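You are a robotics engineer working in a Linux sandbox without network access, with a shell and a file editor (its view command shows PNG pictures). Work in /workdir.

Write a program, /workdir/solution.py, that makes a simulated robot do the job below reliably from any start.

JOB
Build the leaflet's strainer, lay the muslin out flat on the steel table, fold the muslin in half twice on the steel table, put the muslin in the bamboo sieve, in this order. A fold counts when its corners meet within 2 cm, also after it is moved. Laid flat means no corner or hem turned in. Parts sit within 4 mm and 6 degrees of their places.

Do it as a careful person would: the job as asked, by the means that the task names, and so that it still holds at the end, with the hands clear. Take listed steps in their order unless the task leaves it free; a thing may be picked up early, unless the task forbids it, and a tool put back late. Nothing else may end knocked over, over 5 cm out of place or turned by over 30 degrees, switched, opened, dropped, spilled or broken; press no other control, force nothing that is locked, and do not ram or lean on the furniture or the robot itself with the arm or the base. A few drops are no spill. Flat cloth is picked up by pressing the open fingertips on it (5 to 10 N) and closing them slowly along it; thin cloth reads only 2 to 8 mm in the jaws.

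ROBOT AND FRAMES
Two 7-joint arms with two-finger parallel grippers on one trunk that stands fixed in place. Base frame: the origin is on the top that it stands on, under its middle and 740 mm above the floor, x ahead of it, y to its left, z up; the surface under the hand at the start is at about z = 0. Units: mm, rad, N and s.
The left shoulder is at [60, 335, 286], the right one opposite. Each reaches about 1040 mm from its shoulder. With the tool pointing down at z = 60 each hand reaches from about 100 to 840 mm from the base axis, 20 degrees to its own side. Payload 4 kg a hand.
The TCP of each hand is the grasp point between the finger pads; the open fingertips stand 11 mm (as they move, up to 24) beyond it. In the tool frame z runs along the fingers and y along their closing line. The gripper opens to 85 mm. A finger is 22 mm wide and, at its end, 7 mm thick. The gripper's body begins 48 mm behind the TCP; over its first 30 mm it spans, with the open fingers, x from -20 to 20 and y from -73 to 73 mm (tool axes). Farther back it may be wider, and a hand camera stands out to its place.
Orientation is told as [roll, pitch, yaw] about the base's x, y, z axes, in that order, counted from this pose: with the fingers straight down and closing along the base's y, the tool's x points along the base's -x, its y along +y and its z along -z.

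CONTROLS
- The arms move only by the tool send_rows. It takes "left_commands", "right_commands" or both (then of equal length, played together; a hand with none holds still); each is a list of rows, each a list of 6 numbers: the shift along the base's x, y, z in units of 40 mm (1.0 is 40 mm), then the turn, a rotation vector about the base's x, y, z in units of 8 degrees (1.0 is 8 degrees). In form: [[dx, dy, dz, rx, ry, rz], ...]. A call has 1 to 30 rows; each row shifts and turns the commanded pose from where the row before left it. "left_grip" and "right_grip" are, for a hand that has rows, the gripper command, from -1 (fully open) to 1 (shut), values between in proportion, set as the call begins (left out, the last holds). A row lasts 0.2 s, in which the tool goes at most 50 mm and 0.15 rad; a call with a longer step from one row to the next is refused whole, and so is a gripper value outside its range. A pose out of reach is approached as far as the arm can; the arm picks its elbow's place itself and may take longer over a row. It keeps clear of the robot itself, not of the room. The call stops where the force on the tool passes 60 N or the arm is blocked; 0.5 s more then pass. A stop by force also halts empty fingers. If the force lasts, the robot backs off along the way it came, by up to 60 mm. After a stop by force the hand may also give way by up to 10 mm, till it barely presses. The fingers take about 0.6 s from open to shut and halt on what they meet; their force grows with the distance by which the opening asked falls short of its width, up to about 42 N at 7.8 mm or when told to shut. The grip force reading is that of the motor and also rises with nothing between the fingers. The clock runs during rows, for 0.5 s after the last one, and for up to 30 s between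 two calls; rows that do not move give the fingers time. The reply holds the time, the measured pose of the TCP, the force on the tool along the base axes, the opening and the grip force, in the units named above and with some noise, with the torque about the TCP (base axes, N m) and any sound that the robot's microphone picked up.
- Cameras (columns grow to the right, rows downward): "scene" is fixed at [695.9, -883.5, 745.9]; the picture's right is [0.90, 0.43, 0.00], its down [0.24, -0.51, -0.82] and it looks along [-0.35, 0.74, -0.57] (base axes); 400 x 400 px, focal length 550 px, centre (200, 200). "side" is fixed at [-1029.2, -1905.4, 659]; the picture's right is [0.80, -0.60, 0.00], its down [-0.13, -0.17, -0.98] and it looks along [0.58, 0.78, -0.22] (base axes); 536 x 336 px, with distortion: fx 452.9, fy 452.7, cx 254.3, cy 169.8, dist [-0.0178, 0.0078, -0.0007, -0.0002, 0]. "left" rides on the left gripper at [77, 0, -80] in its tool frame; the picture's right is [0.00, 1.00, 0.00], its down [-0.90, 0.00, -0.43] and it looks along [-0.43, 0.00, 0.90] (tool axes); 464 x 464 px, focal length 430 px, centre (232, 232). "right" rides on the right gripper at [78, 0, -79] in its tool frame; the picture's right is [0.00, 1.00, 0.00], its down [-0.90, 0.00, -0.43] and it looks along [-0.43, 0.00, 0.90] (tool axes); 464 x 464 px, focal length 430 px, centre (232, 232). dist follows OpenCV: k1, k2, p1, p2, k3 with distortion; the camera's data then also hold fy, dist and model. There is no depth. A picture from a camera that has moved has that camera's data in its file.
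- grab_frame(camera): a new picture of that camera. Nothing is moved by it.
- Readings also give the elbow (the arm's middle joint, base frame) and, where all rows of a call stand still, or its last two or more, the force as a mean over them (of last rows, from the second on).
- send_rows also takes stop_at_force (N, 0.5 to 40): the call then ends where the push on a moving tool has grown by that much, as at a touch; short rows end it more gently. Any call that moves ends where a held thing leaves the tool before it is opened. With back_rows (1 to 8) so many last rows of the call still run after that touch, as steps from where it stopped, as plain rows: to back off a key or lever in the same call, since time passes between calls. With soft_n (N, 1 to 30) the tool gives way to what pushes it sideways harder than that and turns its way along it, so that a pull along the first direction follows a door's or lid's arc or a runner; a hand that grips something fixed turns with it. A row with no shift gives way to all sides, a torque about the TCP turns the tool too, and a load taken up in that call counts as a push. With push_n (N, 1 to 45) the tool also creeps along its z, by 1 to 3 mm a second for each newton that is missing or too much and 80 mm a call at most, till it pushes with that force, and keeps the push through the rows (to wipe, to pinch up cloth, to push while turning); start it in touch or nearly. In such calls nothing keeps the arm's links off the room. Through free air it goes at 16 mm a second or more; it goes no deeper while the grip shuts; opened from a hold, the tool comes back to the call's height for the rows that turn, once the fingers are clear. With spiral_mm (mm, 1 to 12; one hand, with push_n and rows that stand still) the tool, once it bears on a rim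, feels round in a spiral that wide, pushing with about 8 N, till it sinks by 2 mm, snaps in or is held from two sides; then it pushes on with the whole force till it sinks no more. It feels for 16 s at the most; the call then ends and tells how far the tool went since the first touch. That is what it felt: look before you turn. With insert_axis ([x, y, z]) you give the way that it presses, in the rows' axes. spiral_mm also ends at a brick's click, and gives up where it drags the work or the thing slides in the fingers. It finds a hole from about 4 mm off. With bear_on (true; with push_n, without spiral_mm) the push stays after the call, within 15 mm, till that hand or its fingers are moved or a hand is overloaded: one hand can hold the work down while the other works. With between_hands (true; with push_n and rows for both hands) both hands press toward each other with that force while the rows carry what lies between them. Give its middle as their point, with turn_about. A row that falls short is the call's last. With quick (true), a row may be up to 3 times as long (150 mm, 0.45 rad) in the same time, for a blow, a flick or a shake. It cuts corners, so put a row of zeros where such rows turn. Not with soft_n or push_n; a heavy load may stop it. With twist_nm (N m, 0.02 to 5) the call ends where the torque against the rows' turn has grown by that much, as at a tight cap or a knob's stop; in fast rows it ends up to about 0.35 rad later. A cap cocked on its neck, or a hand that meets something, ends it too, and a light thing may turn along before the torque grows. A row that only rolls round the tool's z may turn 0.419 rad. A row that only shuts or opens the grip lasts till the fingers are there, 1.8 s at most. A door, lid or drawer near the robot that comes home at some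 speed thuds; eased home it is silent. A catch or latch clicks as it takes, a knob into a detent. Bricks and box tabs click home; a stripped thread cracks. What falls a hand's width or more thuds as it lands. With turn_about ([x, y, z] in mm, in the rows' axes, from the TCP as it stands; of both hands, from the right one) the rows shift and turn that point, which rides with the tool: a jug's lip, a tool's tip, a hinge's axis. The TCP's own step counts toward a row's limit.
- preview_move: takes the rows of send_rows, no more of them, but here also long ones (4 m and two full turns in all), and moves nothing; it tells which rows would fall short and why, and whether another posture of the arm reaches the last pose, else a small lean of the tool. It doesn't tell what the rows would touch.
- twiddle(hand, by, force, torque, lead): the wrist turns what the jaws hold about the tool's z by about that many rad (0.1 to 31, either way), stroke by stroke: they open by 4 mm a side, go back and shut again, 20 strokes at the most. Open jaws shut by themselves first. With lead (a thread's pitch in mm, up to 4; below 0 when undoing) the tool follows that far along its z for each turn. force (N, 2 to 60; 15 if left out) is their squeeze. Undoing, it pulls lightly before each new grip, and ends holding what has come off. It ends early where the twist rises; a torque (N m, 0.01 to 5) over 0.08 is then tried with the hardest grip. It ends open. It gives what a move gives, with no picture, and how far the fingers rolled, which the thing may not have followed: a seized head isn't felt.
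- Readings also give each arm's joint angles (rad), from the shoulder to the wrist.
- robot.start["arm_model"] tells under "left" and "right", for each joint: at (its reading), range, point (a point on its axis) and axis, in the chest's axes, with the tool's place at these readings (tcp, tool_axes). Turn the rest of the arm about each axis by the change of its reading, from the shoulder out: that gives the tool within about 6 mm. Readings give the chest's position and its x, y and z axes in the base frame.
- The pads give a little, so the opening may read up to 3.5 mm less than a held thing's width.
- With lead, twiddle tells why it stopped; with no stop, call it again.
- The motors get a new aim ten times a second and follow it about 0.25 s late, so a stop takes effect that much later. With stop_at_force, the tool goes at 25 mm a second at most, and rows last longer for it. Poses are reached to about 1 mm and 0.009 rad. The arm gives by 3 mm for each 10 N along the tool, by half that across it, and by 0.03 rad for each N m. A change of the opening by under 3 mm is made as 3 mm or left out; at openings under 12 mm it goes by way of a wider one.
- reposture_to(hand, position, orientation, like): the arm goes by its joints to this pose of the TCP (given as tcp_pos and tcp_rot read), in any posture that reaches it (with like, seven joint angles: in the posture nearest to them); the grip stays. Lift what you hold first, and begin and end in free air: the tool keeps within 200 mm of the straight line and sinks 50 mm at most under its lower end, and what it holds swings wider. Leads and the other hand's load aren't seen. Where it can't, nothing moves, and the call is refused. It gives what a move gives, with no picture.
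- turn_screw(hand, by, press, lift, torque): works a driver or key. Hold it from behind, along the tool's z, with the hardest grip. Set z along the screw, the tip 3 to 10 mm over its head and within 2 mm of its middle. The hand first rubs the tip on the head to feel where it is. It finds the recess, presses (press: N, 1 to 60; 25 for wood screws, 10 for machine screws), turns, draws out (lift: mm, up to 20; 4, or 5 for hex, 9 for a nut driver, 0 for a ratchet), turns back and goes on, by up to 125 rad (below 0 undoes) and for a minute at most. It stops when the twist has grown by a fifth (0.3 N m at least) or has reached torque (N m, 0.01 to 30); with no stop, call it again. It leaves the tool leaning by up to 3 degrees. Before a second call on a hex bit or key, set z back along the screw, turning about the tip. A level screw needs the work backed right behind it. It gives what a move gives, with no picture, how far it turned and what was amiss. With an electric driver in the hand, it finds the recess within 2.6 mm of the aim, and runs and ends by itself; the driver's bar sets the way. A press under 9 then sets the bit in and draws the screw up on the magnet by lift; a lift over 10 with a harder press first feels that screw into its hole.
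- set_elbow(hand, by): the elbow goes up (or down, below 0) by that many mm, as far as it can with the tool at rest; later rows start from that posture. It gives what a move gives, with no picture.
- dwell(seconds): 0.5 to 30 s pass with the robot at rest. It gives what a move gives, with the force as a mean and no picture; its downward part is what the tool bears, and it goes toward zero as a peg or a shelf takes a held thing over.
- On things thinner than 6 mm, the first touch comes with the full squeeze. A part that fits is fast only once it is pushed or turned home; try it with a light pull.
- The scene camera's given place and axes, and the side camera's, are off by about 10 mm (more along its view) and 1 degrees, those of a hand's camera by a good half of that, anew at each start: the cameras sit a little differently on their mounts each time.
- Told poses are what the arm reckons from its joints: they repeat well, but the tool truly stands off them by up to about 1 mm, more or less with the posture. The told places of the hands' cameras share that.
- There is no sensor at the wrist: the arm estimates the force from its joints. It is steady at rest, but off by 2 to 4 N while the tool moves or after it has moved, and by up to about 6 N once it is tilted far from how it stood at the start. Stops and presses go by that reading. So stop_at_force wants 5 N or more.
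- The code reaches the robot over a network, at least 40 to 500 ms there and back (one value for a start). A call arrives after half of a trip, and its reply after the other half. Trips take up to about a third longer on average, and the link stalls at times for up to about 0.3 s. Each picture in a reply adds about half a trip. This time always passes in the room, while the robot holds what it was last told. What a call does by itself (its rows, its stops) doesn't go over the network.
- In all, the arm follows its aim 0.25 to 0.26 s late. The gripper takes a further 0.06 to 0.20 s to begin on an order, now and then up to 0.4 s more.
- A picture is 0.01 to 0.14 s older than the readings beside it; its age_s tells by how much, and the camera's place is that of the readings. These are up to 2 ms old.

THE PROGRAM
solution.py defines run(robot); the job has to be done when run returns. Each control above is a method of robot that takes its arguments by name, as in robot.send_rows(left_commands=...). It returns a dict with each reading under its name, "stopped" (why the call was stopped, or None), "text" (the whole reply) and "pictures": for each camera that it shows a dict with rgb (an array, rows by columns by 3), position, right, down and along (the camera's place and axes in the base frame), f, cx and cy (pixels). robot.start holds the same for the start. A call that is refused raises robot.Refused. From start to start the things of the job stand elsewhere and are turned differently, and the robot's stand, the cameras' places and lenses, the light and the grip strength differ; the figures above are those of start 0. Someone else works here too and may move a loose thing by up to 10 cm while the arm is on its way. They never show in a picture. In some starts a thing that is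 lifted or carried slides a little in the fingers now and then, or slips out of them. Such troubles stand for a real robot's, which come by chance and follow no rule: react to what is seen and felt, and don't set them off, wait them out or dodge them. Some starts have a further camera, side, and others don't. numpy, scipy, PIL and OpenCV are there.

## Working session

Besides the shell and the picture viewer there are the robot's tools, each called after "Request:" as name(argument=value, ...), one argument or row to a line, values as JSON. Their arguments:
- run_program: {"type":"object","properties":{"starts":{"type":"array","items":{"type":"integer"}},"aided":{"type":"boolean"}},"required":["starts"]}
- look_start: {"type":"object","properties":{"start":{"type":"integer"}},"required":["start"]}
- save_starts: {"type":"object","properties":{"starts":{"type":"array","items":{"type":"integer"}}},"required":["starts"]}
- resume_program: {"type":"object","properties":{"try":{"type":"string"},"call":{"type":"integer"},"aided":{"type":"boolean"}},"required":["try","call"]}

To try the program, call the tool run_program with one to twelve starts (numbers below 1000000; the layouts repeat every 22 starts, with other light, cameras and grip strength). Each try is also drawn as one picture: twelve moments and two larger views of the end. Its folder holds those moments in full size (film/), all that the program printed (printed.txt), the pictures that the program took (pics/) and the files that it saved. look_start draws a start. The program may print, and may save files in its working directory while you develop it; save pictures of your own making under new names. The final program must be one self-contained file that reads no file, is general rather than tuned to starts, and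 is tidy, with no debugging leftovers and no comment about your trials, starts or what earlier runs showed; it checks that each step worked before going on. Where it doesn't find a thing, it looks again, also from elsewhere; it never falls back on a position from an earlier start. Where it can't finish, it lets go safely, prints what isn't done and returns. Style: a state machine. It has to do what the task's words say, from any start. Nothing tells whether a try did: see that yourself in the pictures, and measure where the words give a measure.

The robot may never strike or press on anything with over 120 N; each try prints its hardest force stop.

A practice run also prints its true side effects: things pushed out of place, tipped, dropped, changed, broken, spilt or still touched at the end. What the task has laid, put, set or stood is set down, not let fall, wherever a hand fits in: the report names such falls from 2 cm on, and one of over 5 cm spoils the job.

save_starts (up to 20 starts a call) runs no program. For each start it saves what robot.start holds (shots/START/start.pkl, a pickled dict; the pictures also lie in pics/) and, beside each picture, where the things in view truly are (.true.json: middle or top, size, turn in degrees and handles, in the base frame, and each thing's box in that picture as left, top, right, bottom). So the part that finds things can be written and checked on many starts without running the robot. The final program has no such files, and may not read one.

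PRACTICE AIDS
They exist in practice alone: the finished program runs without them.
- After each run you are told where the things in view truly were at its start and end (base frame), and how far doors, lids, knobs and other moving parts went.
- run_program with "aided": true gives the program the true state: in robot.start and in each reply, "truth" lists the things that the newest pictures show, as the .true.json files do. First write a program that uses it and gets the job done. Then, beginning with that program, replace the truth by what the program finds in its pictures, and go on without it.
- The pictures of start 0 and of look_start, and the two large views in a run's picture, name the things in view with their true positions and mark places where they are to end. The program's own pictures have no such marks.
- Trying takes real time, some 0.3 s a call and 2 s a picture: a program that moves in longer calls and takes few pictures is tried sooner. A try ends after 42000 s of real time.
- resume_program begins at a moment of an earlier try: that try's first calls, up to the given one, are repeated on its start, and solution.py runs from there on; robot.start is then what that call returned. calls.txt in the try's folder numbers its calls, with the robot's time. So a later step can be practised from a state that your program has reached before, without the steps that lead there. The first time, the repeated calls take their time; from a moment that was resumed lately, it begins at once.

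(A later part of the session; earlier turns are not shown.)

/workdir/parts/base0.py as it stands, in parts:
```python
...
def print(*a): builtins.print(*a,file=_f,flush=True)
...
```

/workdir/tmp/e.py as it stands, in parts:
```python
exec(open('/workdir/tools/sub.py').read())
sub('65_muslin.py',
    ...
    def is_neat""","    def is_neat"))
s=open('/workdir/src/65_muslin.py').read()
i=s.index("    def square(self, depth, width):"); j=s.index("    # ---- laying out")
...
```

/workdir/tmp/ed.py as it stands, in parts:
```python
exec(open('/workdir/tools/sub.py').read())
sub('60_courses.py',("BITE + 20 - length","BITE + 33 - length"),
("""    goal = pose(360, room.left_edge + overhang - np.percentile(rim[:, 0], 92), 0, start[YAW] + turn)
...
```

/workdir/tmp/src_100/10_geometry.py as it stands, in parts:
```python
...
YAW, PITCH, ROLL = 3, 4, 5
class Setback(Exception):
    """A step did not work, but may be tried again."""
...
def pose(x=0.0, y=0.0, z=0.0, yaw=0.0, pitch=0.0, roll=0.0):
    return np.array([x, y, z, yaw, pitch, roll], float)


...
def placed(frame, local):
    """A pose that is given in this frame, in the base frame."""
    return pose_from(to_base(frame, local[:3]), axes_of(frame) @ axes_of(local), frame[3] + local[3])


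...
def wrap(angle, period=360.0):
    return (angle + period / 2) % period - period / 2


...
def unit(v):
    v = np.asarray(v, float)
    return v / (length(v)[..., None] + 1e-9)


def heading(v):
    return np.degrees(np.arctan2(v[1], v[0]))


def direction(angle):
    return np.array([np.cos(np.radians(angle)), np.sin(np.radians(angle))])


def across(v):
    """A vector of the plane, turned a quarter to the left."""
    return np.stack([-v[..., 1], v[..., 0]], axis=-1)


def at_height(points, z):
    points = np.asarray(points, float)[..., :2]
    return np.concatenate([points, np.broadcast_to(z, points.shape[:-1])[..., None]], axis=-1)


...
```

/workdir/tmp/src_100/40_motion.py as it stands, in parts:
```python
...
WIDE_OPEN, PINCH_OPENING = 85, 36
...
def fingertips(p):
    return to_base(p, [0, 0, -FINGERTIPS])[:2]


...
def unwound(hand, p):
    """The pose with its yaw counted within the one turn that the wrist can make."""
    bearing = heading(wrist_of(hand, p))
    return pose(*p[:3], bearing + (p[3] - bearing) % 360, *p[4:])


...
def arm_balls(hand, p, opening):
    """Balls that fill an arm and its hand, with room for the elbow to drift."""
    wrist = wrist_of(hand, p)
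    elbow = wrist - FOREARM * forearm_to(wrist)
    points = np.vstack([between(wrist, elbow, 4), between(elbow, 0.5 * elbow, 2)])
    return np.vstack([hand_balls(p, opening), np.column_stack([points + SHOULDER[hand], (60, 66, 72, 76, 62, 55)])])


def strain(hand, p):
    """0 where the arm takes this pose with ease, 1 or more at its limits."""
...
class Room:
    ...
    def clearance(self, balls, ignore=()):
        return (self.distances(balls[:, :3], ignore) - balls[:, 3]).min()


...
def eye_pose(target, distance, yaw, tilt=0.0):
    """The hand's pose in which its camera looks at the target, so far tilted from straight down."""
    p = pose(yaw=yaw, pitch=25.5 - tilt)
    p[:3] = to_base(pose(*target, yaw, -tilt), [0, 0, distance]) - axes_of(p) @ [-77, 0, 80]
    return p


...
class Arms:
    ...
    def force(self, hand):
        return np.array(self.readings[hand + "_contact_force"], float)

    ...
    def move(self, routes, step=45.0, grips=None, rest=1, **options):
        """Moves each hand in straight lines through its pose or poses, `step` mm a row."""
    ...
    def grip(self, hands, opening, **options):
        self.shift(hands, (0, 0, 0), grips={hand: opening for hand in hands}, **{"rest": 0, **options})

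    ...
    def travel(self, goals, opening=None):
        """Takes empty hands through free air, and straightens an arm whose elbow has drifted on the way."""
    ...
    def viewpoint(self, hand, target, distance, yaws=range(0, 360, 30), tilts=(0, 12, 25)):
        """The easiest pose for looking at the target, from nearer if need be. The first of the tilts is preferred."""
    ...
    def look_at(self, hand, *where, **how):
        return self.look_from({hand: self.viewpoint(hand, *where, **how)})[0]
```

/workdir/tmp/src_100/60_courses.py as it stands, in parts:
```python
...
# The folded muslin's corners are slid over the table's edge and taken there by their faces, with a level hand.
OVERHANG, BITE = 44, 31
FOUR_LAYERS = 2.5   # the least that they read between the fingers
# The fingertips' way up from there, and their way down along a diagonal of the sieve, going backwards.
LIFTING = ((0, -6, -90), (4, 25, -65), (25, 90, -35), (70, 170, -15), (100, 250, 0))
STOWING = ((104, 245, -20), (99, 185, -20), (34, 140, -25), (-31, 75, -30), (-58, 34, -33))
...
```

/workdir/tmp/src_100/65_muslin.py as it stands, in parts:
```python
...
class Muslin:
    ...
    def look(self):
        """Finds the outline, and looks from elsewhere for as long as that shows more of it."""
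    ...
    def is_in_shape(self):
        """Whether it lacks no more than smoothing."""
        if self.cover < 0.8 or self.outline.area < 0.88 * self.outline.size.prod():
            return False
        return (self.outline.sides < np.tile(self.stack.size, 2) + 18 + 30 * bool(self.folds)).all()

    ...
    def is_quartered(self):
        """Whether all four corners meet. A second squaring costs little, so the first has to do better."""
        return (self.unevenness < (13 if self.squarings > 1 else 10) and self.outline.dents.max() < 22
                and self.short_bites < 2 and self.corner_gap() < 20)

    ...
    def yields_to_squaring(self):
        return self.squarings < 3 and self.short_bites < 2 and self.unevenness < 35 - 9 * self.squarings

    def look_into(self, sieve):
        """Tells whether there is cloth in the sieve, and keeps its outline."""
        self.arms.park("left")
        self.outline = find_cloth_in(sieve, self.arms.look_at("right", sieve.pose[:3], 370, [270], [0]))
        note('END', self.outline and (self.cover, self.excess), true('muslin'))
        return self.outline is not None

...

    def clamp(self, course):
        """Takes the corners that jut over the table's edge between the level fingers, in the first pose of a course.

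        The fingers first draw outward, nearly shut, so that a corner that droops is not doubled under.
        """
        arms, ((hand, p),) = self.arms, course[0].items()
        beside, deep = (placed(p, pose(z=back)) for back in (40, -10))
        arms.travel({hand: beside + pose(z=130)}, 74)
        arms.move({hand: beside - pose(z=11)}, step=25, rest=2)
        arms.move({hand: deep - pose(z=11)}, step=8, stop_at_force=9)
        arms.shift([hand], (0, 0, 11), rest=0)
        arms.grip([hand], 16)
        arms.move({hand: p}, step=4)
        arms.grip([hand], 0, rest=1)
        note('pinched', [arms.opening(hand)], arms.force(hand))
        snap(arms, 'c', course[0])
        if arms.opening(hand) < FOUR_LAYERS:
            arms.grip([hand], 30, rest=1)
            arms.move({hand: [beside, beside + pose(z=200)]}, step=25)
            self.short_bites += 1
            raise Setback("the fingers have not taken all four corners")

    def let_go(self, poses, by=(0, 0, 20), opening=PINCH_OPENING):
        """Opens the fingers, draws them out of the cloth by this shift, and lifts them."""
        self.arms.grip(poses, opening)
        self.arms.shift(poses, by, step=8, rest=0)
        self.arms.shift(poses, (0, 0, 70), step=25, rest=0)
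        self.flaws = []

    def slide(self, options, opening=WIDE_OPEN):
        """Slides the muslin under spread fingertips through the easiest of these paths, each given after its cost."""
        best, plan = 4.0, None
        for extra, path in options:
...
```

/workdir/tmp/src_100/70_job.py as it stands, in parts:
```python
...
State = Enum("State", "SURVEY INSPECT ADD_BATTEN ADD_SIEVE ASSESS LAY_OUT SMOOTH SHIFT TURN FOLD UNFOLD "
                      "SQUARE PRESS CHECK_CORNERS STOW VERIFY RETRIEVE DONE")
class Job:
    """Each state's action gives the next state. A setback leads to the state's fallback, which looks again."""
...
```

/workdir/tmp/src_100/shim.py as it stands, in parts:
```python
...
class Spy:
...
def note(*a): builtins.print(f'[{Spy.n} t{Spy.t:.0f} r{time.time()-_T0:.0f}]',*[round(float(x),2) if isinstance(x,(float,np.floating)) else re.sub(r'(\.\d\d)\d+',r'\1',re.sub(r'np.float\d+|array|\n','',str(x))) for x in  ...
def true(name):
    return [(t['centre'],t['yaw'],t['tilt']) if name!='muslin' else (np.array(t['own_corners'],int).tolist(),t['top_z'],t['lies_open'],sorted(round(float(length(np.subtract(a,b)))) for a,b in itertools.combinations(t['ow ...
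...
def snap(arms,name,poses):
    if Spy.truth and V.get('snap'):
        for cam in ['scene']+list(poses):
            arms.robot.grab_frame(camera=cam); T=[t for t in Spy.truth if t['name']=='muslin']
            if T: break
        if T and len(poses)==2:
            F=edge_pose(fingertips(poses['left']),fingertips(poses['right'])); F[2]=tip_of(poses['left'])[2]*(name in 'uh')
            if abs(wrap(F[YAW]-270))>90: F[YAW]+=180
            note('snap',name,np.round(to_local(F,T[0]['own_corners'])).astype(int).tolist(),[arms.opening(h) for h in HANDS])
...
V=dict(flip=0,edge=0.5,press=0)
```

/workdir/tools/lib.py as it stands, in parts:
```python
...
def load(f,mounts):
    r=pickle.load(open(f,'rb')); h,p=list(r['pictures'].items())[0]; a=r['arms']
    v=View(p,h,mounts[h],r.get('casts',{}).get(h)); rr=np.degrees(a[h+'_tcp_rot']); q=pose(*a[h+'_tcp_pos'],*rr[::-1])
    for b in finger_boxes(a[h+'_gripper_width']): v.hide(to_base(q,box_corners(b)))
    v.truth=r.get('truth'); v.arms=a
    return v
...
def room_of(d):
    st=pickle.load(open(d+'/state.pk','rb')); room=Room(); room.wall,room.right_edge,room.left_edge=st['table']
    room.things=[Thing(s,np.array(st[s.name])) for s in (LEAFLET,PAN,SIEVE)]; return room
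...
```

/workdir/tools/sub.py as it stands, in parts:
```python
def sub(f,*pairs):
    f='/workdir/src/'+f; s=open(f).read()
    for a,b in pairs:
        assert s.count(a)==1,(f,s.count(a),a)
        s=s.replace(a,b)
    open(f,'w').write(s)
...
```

```bash
cd /workdir; python3 tmp/edge.py 101 099 098; python3 tmp/j3.py 101; grep -n "def finger_boxes" -A12 src/20_vision.py; cat src/30_outline.py
```

```text
226@287 15/26 edge 15/26 [[25,-28],[33,-20],[36,-17],[38,-6]] g2.9 end 12/17
227@420 39/51 edge 39/51 [[34,-15],[19,7],[17,17],[18,17]] end 39/51
228@385 18/22 edge 18/22 [[24,-10],[28,-4],[27,-2],[34,4]] g2.5 end 18/18
230@314 10/18 edge 10/18 [[33,-16],[30,-12],[30,-7],[36,1]] g2.7 end 12/14
231@335 10/18 edge 10/18 [[34,-12],[35,-12],[42,3],[32,6]] g2.9 end 13/14
232@353 15/20 edge 15/20 [[34,-11],[35,-11],[29,-3],[37,2]] g2.8 end 16/17
233@394 13/16 edge 13/16 [[31,-24],[27,-22],[39,-13],[37,-11]] g2.6 end 7/11
234@275 17/21 edge 17/21 [[28,-13],[36,-10],[35,0],[34,2]] g3.3 end 12/15
235@273 21/25 edge 21/25 [[34,-25],[39,-9],[23,-7],[39,-1]] g3.2 end 21/21
236@257 30/31 edge 30/31 [[29,-5],[33,-2],[37,-1],[28,3]] g2.9 end 28/30
237@289 6/9 edge 6/9 [[34,-20],[36,-15],[40,-13],[35,-12]] g2.8 end 9/9
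229@252 11/19 edge 11/19 [[27,-25],[31,-22],[38,-10],[36,-9]] g2.9 end 6/13
238@345 12/25 edge 12/25 [[35,-20],[35,-15],[41,-3],[40,2]] g2.9 end 16/16
239@366 51/51 edge 51/51 [[35,-14],[-12,1],[38,3],[37,3]] g2.7 end 97/97
240@300 14/14 edge 14/14 [[32,-20],[33,-18],[28,-17],[30,-15]] g3.2 end 15/15
241@430 38/38 edge 38/38 [[30,-13],[4,2],[42,3],[33,12]] g2.9 end 33/34
242@330 34/39 edge 34/39 [[24,-16],[17,-9],[33,-8],[22,3]] g1.9 end 34/39
243@271 14/22 edge 14/22 [[28,-20],[34,-19],[31,-13],[37,-3]] g3.3 end 13/17
244@283 32/38 edge 32/38 [[24,-20],[36,-16],[37,3],[7,4]] g2.7 end 38/38
245@301 21/24 edge 21/24 [[25,-12],[25,-2],[29,-1],[26,0]] g2.6 end 23/24
246@276 13/21 edge 13/21 [[25,-25],[33,-24],[37,-8],[36,-7]] g2.7 end 8/12
247@299 36/36 edge 36/36 [[30,-21],[34,-6],[39,-6],[4,-1]] g3.6 end 34/34
248@356 60/60 edge 60/60 [[31,-8],[32,1],[-20,3],[39,5]] g2.7 end 57/57
260@349 23/25 edge 23/25 [[29,-17],[25,-13],[26,-8],[28,1]] g2.7 end 22/23
261@353 24/32 edge 24/32 [[35,-12],[35,-8],[15,-6],[20,10]] g2.4 end 27/28
263@276 14/18 edge 14/18 [[32,-27],[28,-26],[35,-14],[36,-14]] g2.8 end 15/16
264@292 22/22 edge 22/22 [[37,-10],[25,-7],[42,-5],[31,-4]] g2.8 end 27/27
265@390 45/45 edge 45/45 [[15,-21],[28,-10],[15,0],[8,2]] g2.9 end 51/51
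266@350 14/24 edge 14/24 [[23,-30],[32,-23],[31,-22],[37,-10]] g3.3 end 14/17
267@342 17/40 edge 17/40 [[20,-28],[30,-24],[29,-21],[35,8]] g2.8 end 23/23
268@341 16/22 edge 16/22 [[36,-17],[27,-17],[33,-2],[36,-2]] g3.2 end 14/17
269@357 43/49 edge 43/49 [[26,-19],[33,-18],[33,-12],[-9,5]] g2.3 end 52/52
270@329 16/24 edge 16/24 [[29,-21],[23,-13],[39,-9],[35,2]] g3.2 end 13/16
271@359 42/44 edge 42/44 [[29,-11],[26,-5],[-2,2],[19,18]] g2.4 end 46/46
272@440 25/25 edge 25/25 [[28,-19],[26,-17],[22,-13],[42,-12]] g2.9 end 27/27
101.270@313 ex  5 fan  3 fk  3 bl 10 w 8 10 11 dent 11 rise 15 | r 13 t  7 z 16  13/17 end 16 
101.266@334 ex  5 fan  6 fk  3 bl  4 w 2  3  7 dent  9 rise 12 | r  4 t  4 z 13   5/13 end 17 
101.263@260 ex  7 fan  7 fk  7 bl  7 w 5  4  4 dent  9 rise  7 | r  4 t 12 z  8  12/13 end 16 
101.267@326 ex  6 fan  9 fk  9 bl  6 w 2  3  2 dent 10 rise 12 | r  9 t  9 z 17  10/20 end 23 ***
101.264@276 ex 10 fan  9 fk  7 bl  8 w 3  5  7 dent 12 rise 11 | r 15 t 14 z  8  20/22 end 27 ***
101.272@424 ex  9 fan 10 fk 10 bl  6 w-1  6  9 dent 14 rise 10 | r 16 t 23 z  9  24/24 end 27 ***
101.268@325 ex 10 fan 11 fk  7 bl  5 w 0  4  1 dent 11 rise  7 | r  8 t 13 z  9  13/16 end 17 
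101.261@336 ex 17 fan 13 fk  6 bl  7 w 2  7  8 dent 11 rise 10 | r 22 t 17 z 12  26/27 end 28 ***
101.265@374 ex  6 fan 16 fk  9 bl 23 w22 22 16 dent 17 rise  9 | r 23 t 43 z  6  44/44 end 51 ***
101.260@333 ex 13 fan 19 fk 19 bl 20 w17 12 13 dent 19 rise  8 | r  6 t 22 z  7  23/23 end 23 ***
107:def finger_boxes(opening):
108-    """The room that the two fingers take, in the hand's frame."""
109-    return [((-15, 15), ((opening / 2 - 3) * side, (opening / 2 + thickness) * side), (opening / 7 + low, 45))
110-            for side in (-1, 1) for thickness, low in ((20, -27), (45, 0))]
111-
112-
113-# ---------------------------------------------------------------- rigid parts
114-
115-@dataclass(frozen=True)
116-class Shape:
117-    name: str
118-    boxes: tuple               # each as its spans along x, y and z
119-    period: float              # the turn after which it looks the same


# ---------------------------------------------------------------- the muslin's outline

FINE = Grid((-20, -340), (700, 520), 1.5)


@dataclass
class Tip:
    """A place where the outline comes to a point."""
    place: np.ndarray
    outward: np.ndarray
    angle: float
    index: int


@dataclass
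class Outline:
    points: np.ndarray        # 2 mm apart, anticlockwise
    hidden: np.ndarray = ()   # those of them beyond which no camera could see

    @cached_property
    def area(self):
        return cv2.contourArea(self.points)

    @cached_property
    def middle(self):
        moments = cv2.moments(self.points)
        return np.array([moments["m10"], moments["m01"]]) / moments["m00"]

    @cached_property
    def box(self):
        """The corners of the smallest rectangle round it, anticlockwise, with a long side first."""
        corners = cv2.boxPoints(cv2.minAreaRect(self.points)).astype(float)
        corners = corners[np.argsort(heading((corners - corners.mean(axis=0)).T))]
        return np.roll(corners, -length(np.diff(corners[:3], axis=0)).argmax(), axis=0)

    @cached_property
    def size(self):
        return length(np.diff(self.box[:3], axis=0))

    @cached_property
    def corners(self):
        """Where the lines of its four sides meet, in the order of the box's corners."""
        lines = []
        for a, b in zip(self.box, np.roll(self.box, -1, axis=0)):
            along, inside = (self.points - a) @ (b - a) / length(b - a) ** 2, (self.points - self.middle) @ across(b - a)
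            side = self.points[(np.abs(along - 0.5) < 0.38) & (inside < 0)]
            way, point = cv2.fitLine(side, cv2.DIST_HUBER, 0, 0.01, 0.01).reshape(2, 2)
            lines.append(np.cross([*point, 1], [*way, 0]))
        meetings = np.cross(np.roll(lines, 1, axis=0), lines)
        return meetings[:, :2] / meetings[:, 2:]

    @cached_property
    def sides(self):
        return length(np.roll(self.corners, -1, axis=0) - self.corners)

    @cached_property
    def extremes(self):
        """How far it reaches out at each corner, along both sides: hems may bow inward between these points."""
        axes, places = unit(np.diff(self.box[:3], axis=0)), []
        for corner in self.corners:
            ways, distances = axes * np.sign(axes @ (corner - self.middle))[:, None], length(self.points - corner)
            places.append((self.points[distances < distances.min() + 18] @ ways.T).max(axis=0) @ ways)
        return np.array(places)

    @cached_property
    def dents(self):
        """How far the outline stays from each of its corners. A blunt tip counts for more."""
        short, blunt = (length(places[:, None] - self.points).min(axis=1) for places in (self.corners, self.extremes))
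        return np.maximum(short, blunt + 5.5)

    @cached_property
    def tips(self):
        behind, ahead = (unit(sum(np.roll(self.points, way * k, axis=0) - self.points for k in range(8, 22)))
                         for way in (1, -1))
        angles = (heading(behind.T) - heading(ahead.T)) % 360
        sharpest = np.min([np.roll(angles, k) for k in range(-11, 12)], axis=0)
        return [Tip(self.points[k].astype(float), -unit(behind[k] + ahead[k]), angles[k], k)
                for k in np.flatnonzero((angles == sharpest) & (angles < 155))]

    def stretch(self, first, second):
        """The outline's points from one tip on to another."""
        return np.roll(self.points, -first.index, axis=0)[:(second.index - first.index) % len(self.points) + 1]


def rim_of(mask, grid):
    """Evenly spaced points round the mask's largest patch."""
    rim = max(cv2.findContours(mask, cv2.RETR_EXTERNAL, cv2.CHAIN_APPROX_NONE)[0], key=len)[:, 0]
    points = gaussian_filter1d(grid.place(rim), 1.2, axis=0, mode="wrap")
    run = np.cumsum(length(points - np.roll(points, 1, axis=0)))
    return np.float32(np.column_stack([np.interp(np.arange(0, run[-1], 2), run, v, period=run[-1]) for v in points.T]))


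def find_cloth(views, room):
    """The outline of what is warm in colour in every view of it and has a sharp edge, unlike the steel's reflections."""
    x, y = FINE.points.transpose(2, 0, 1)
    on_table = (x < room.wall - 10) & (y < room.left_edge - 6)
    maps, proofs = [], 0
    for k, view in enumerate(views):
        for solid in room.solids():
            view.hide(solid)
        glare = cv2.GaussianBlur(view.rgb[..., 0], (0, 0), 0.8) > 246
        maps.append(view.from_above(np.maximum(view.warmth, np.where(glare, 0.06, -1)), FINE, 2))
        from_elsewhere = all(length(view.told_place - other.told_place) > 120 for other in views[:k])
        proofs = proofs + view.from_above(np.where(glare, from_elsewhere, 2), FINE, 2)[0]
    seen = proofs > 1.5
    warmth = np.min([np.where(clear, warm, 1) for warm, clear in maps], axis=0) * (seen & on_table)
    disc = cv2.getStructuringElement(cv2.MORPH_ELLIPSE, (9, 9))
    smooth = cv2.GaussianBlur(warmth, (0, 0), 1)
    contrast = np.max([cv2.morphologyEx(cv2.GaussianBlur(warm, (0, 0), 1), cv2.MORPH_GRADIENT, disc)
                       * cv2.erode(np.uint8(clear), disc, iterations=2) for warm, clear in maps], axis=0)
    best, core = 3.0, None
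    for level in np.arange(0.015, 0.061, 0.005):
        patches = cv2.morphologyEx(np.uint8((smooth > level) & (smooth < 0.13)), cv2.MORPH_OPEN, np.ones((3, 3)))
        for rim in cv2.findContours(patches, cv2.RETR_EXTERNAL, cv2.CHAIN_APPROX_NONE)[0]:
            score = (np.minimum(contrast[rim[:, 0, 1], rim[:, 0, 0]], 0.06) - 0.025).sum()
            if score > best and cv2.contourArea(rim) * FINE.cell ** 2 > 2500:
                best, core = score, cv2.fillPoly(np.zeros_like(patches), [rim], 1)
    if core is None:
        return None
    high, low = cv2.dilate(smooth, disc), cv2.erode(smooth, disc)
    edge = (2 * warmth > high + low) & (high - low > 0.025)
    points = rim_of((cv2.dilate(core, disc) & edge) | cv2.erode(core, np.ones((3, 3))), FINE)
    hidden = sample(cv2.erode(np.uint8(seen), disc), FINE.pixel(points)[None])[0] < 0.5
    return Outline(points, points[hidden])


def find_cloth_in(sieve, view):
    """The outline of what covers the sieve, as far as its rim, or None."""
    grid = Grid(tuple(sieve.pose[:2] - 130), tuple(sieve.pose[:2] + 130), 1.5)
    within = np.abs(to_local(sieve.pose, at_height(grid.points, sieve.pose[2]))).max(axis=-1) < 113
    red, yellow = view.tint
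    cloth = within & (view.from_above((red < 0.18) & (yellow < 0.22), grid, sieve.pose[2] + 8)[0] > 0.5)
    cloth = cv2.morphologyEx(np.uint8(cloth), cv2.MORPH_OPEN, np.ones((5, 5)))
    return Outline(rim_of(cloth, grid)) if cloth.sum() * grid.cell ** 2 > 2500 else None


def sharp_edges(view, grid):
    """The points of the grid that lie on a long, sharp edge. The steel's reflections are blurred."""
    light = sample(np.sqrt(view.balanced) @ [2, 0, -1], view.project(at_height(grid.points, 0)))
    fine, coarse = (np.hypot(*np.gradient(cv2.GaussianBlur(light, (0, 0), width))) for width in (1.3, 4))
    _, labels, stats, _ = cv2.connectedComponentsWithStats(np.uint8(fine - coarse > 0.09))
    return grid.points[(labels > 0) & (stats[labels, cv2.CC_STAT_AREA] > 60)]


def hem_beyond(view, point, outward, reach):
    """How far beyond the point the outermost sharp edge lies in a close view, or None."""
    steps = np.arange(-reach, reach, 0.3)
    lines = point + steps[:, None] * outward + np.arange(-8.5, 9, 0.5)[:, None, None] * across(outward)
    pixels = view.project(at_height(lines, 2))
    colours = sample(np.sqrt(view.balanced), pixels).reshape(7, 5, -1, 3).mean(axis=1)
    colours += 2 * (colours - colours.mean(axis=2, keepdims=True))
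    fine, coarse = (gaussian_filter1d(colours, width, axis=1, order=1) for width in (2, 9))
    visible = cv2.erode(sample(view.clear, pixels), np.ones((1, 15))).reshape(7, 5, -1).min(axis=1) > 0.99
    found = []
    for sharpness in (length(fine) - length(coarse)) * visible:
        peaks, _ = find_peaks(sharpness, height=max(0.15, 0.2 * sharpness.max()))
        found.extend(steps[peaks[-1:]])
    if len(found) > 3 and np.sort(np.abs(found - np.median(found)))[3] < 3:
        return np.median(found)
    return None
```

```bash
cd /workdir; python3 - <<'E'
exec(open('/workdir/tools/sub.py').read())
s=open('src/65_muslin.py').read()
a=s.index('    def clamp(self, course):'); b=s.index('    def let_go(')
s=s[:a]+'''    def clamp(self, course):
        """Takes the corners that jut over the table's edge between the level fingers, in the first pose of a course.

        The lower finger scoops them up and outward, so that none that droops is doubled under.
        """
        arms, ((hand, p),) = self.arms, course[0].items()

        def at(bite, z=0.0):
            return placed(p, pose(z=BITE - bite)) + pose(z=z)

        def thickness(bite):
            arms.grip([hand], 14)
            arms.move({hand: at(bite)}, step=4)
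            arms.grip([hand], 0, rest=1)
            note('pinched', [arms.opening(hand)], bite, arms.force(hand))
            snap(arms, 'c', course[0])
            return arms.opening(hand)

        arms.travel({hand: at(-9, 130)}, 56)
        arms.move({hand: at(-9, -11)}, step=25, rest=2)
        arms.move({hand: at(OVERHANG + 2, -11)}, step=8, stop_at_force=9)
        note('deep', arms.readings['stopped'], arms.force(hand))
        arms.move({hand: at(FEEL + 4, 20)}, step=5)
        for opening in (42, 28, 14):
            arms.move({hand: at(FEEL + opening / 14, opening / 2 - 7)}, step=4, grips={hand: opening})
        if not FOUR_LAYERS[0] < thickness(FEEL) < FOUR_LAYERS[1] or thickness(BITE) < FOUR_LAYERS[0]:
            arms.grip([hand], 30, rest=1)
            arms.move({hand: [at(-9), at(-9, 200)]}, step=25)
            self.short_bites += 1
            raise Setback("the fingers do not feel four layers at the corner")

'''+s[b:]
open('src/65_muslin.py','w').write(s)
sub('60_courses.py',("""OVERHANG, BITE = 44, 31
FOUR_LAYERS = 2.5   # the least that they read between the fingers
""","""OVERHANG, BITE = 44, 31
FEEL = 20                   # the shorter bite that has to meet every layer
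FOUR_LAYERS = (2.55, 3.25)  # what they read between the fingers
"""))
sub('shim.py',("""        if T and len(poses)==2:""","""        if T and len(poses)==1:
            f=fingertips(arms.pose(list(poses)[0])); note('snap',name,[(int(c[1]-f[1]),int(c[0]-f[0]),int(c[2])) for c in T[0]['own_corners']])
        if T and len(poses)==2:"""),("for cam in ['scene']+list(poses):","for cam in ['scene']*(name!='c')+list(poses):"),("if Spy.truth and V.get('snap'):","if Spy.truth and name in V.get('snap',''):"))
E
cat > tmp/r_x.py <<'E'
def closeups(M,hand,corner,z,tag):
    arms=M.arms; u=unit(corner-M.outline.middle)
    p=arms.viewpoint(hand,at_height(corner-12*u,z),200,heading(u)+np.array([0,45,-45,90,270,180]),[0])
    for k,s in enumerate((-25,25)):
        q=p+pose(*s*across(direction(p[YAW])))
        if k==0: arms.travel({hand:q},WIDE_OPEN)
        else: arms.move({hand:q},rest=2)
        arms.look(hand); note('CU',tag,true('muslin'))
    for tilt in (50,70):
        arms.look_at(hand,at_height(corner-20*u,z-15),290,[heading(u)],[tilt]); note('LOW',tilt,arms.pose(hand))
def run(robot):
  global FOUR_LAYERS
  try:
    V.update(snap='c'); FOUR_LAYERS=(0.5,9)
    job=Job(Spy(robot)); a,f,n=job.states[State.ASSESS]; done=[]
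    def assess():
        s=a(); M=job.muslin
        if done: return State.DONE
        if s is State.CHECK_CORNERS:
            ok=M.is_quartered(); note('QUARTERED',ok)
            if not ok and M.yields_to_squaring() and time.time()-_T0<2200: return State.SQUARE
            done.append(1)
            return State.STOW
        if M.folds==2 and s is not State.UNFOLD: return s
        if M.folds==1 and s is State.UNFOLD and M.is_in_shape() and time.time()-_T0>1100: note('FORCED'); return State.TURN if abs(wrap(M.facing - 180)) > 20 else State.FOLD
        if M.folds==0 and M.is_in_shape() and time.time()-_T0>1700: note('FLATFORCED'); return State.FOLD
        if s is State.UNFOLD and time.time()-_T0>1300 or time.time()-_T0>(1900 if M.folds==0 else 2700): return State.DONE
        return s
    def verify():
        M=job.muslin
        if M.look_into(job.sieve):
            closeups(M,'right',max(M.outline.extremes,key=np.array([-1,1]).dot),110,'sieve')
        return State.DONE
    job.states[State.VERIFY]=(verify,State.DONE,1)
    job.states[State.ASSESS]=(assess,f,70); job.run()
  except Exception as e: note(traceback.format_exc()); print('EXC',e)
E
tools/mk.sh tmp/r_x.py; python3 - <<'E'
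exec(open('/workdir/tools/lib.py').read())
import os
for d in sorted(glob.glob('/workdir/runs/101*')):
    room=room_of(d); st=pickle.load(open(d+'/state.pk','rb')); s=st['sieve']
    u=direction(wrap(s[YAW],90)+135); c=s[:2]+108*u; o=[]
    for tilt in (50,70):
        p=unwound('right',eye_pose(at_height(c-20*u,95),290,heading(u),tilt))
        o.append((round(strain('right',p),2),round(room.clearance(arm_balls('right',p,85)))))
    print(d[-3:],np.round(s),round(room.wall),o)
E
```

```text
260 [ 341. -368.   84.    0.    0.   -0.] 703 [(0.0, 88), (np.float64(0.12), 45)]
261 [ 341. -320.   83.    0.   -0.   -0.] 728 [(0.0, 90), (0.0, 51)]
263 [ 341. -319.   84.    0.   -0.   -0.] 728 [(0.0, 90), (0.0, 50)]
264 [ 340. -369.   84.   -0.    0.   -0.] 728 [(0.0, 88), (np.float64(0.1), 46)]
265 [ 292. -270.   83.    0.   -0.   -0.] 656 [(0.0, 97), (0.0, 51)]
266 [ 341. -371.   84.    0.    0.   -0.] 722 [(0.0, 88), (np.float64(0.13), 45)]
267 [ 340. -369.   84.   -0.    0.   -0.] 728 [(0.0, 88), (np.float64(0.11), 45)]
268 [ 339. -321.   84.    0.    0.    0.] 728 [(0.0, 90), (0.0, 51)]
269 [ 340. -319.   84.    1.   -0.   -0.] 728 [(0.0, 90), (0.0, 51)]
270 [ 341. -319.   84.    0.    0.   -0.] 728 [(0.0, 90), (0.0, 50)]
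271 [ 341. -318.   83.    0.    0.   -0.] 731 [(0.0, 90), (0.0, 50)]
272 [ 341. -320.   84.    0.   -0.   -0.] 728 [(0.0, 90), (0.0, 50)]
```

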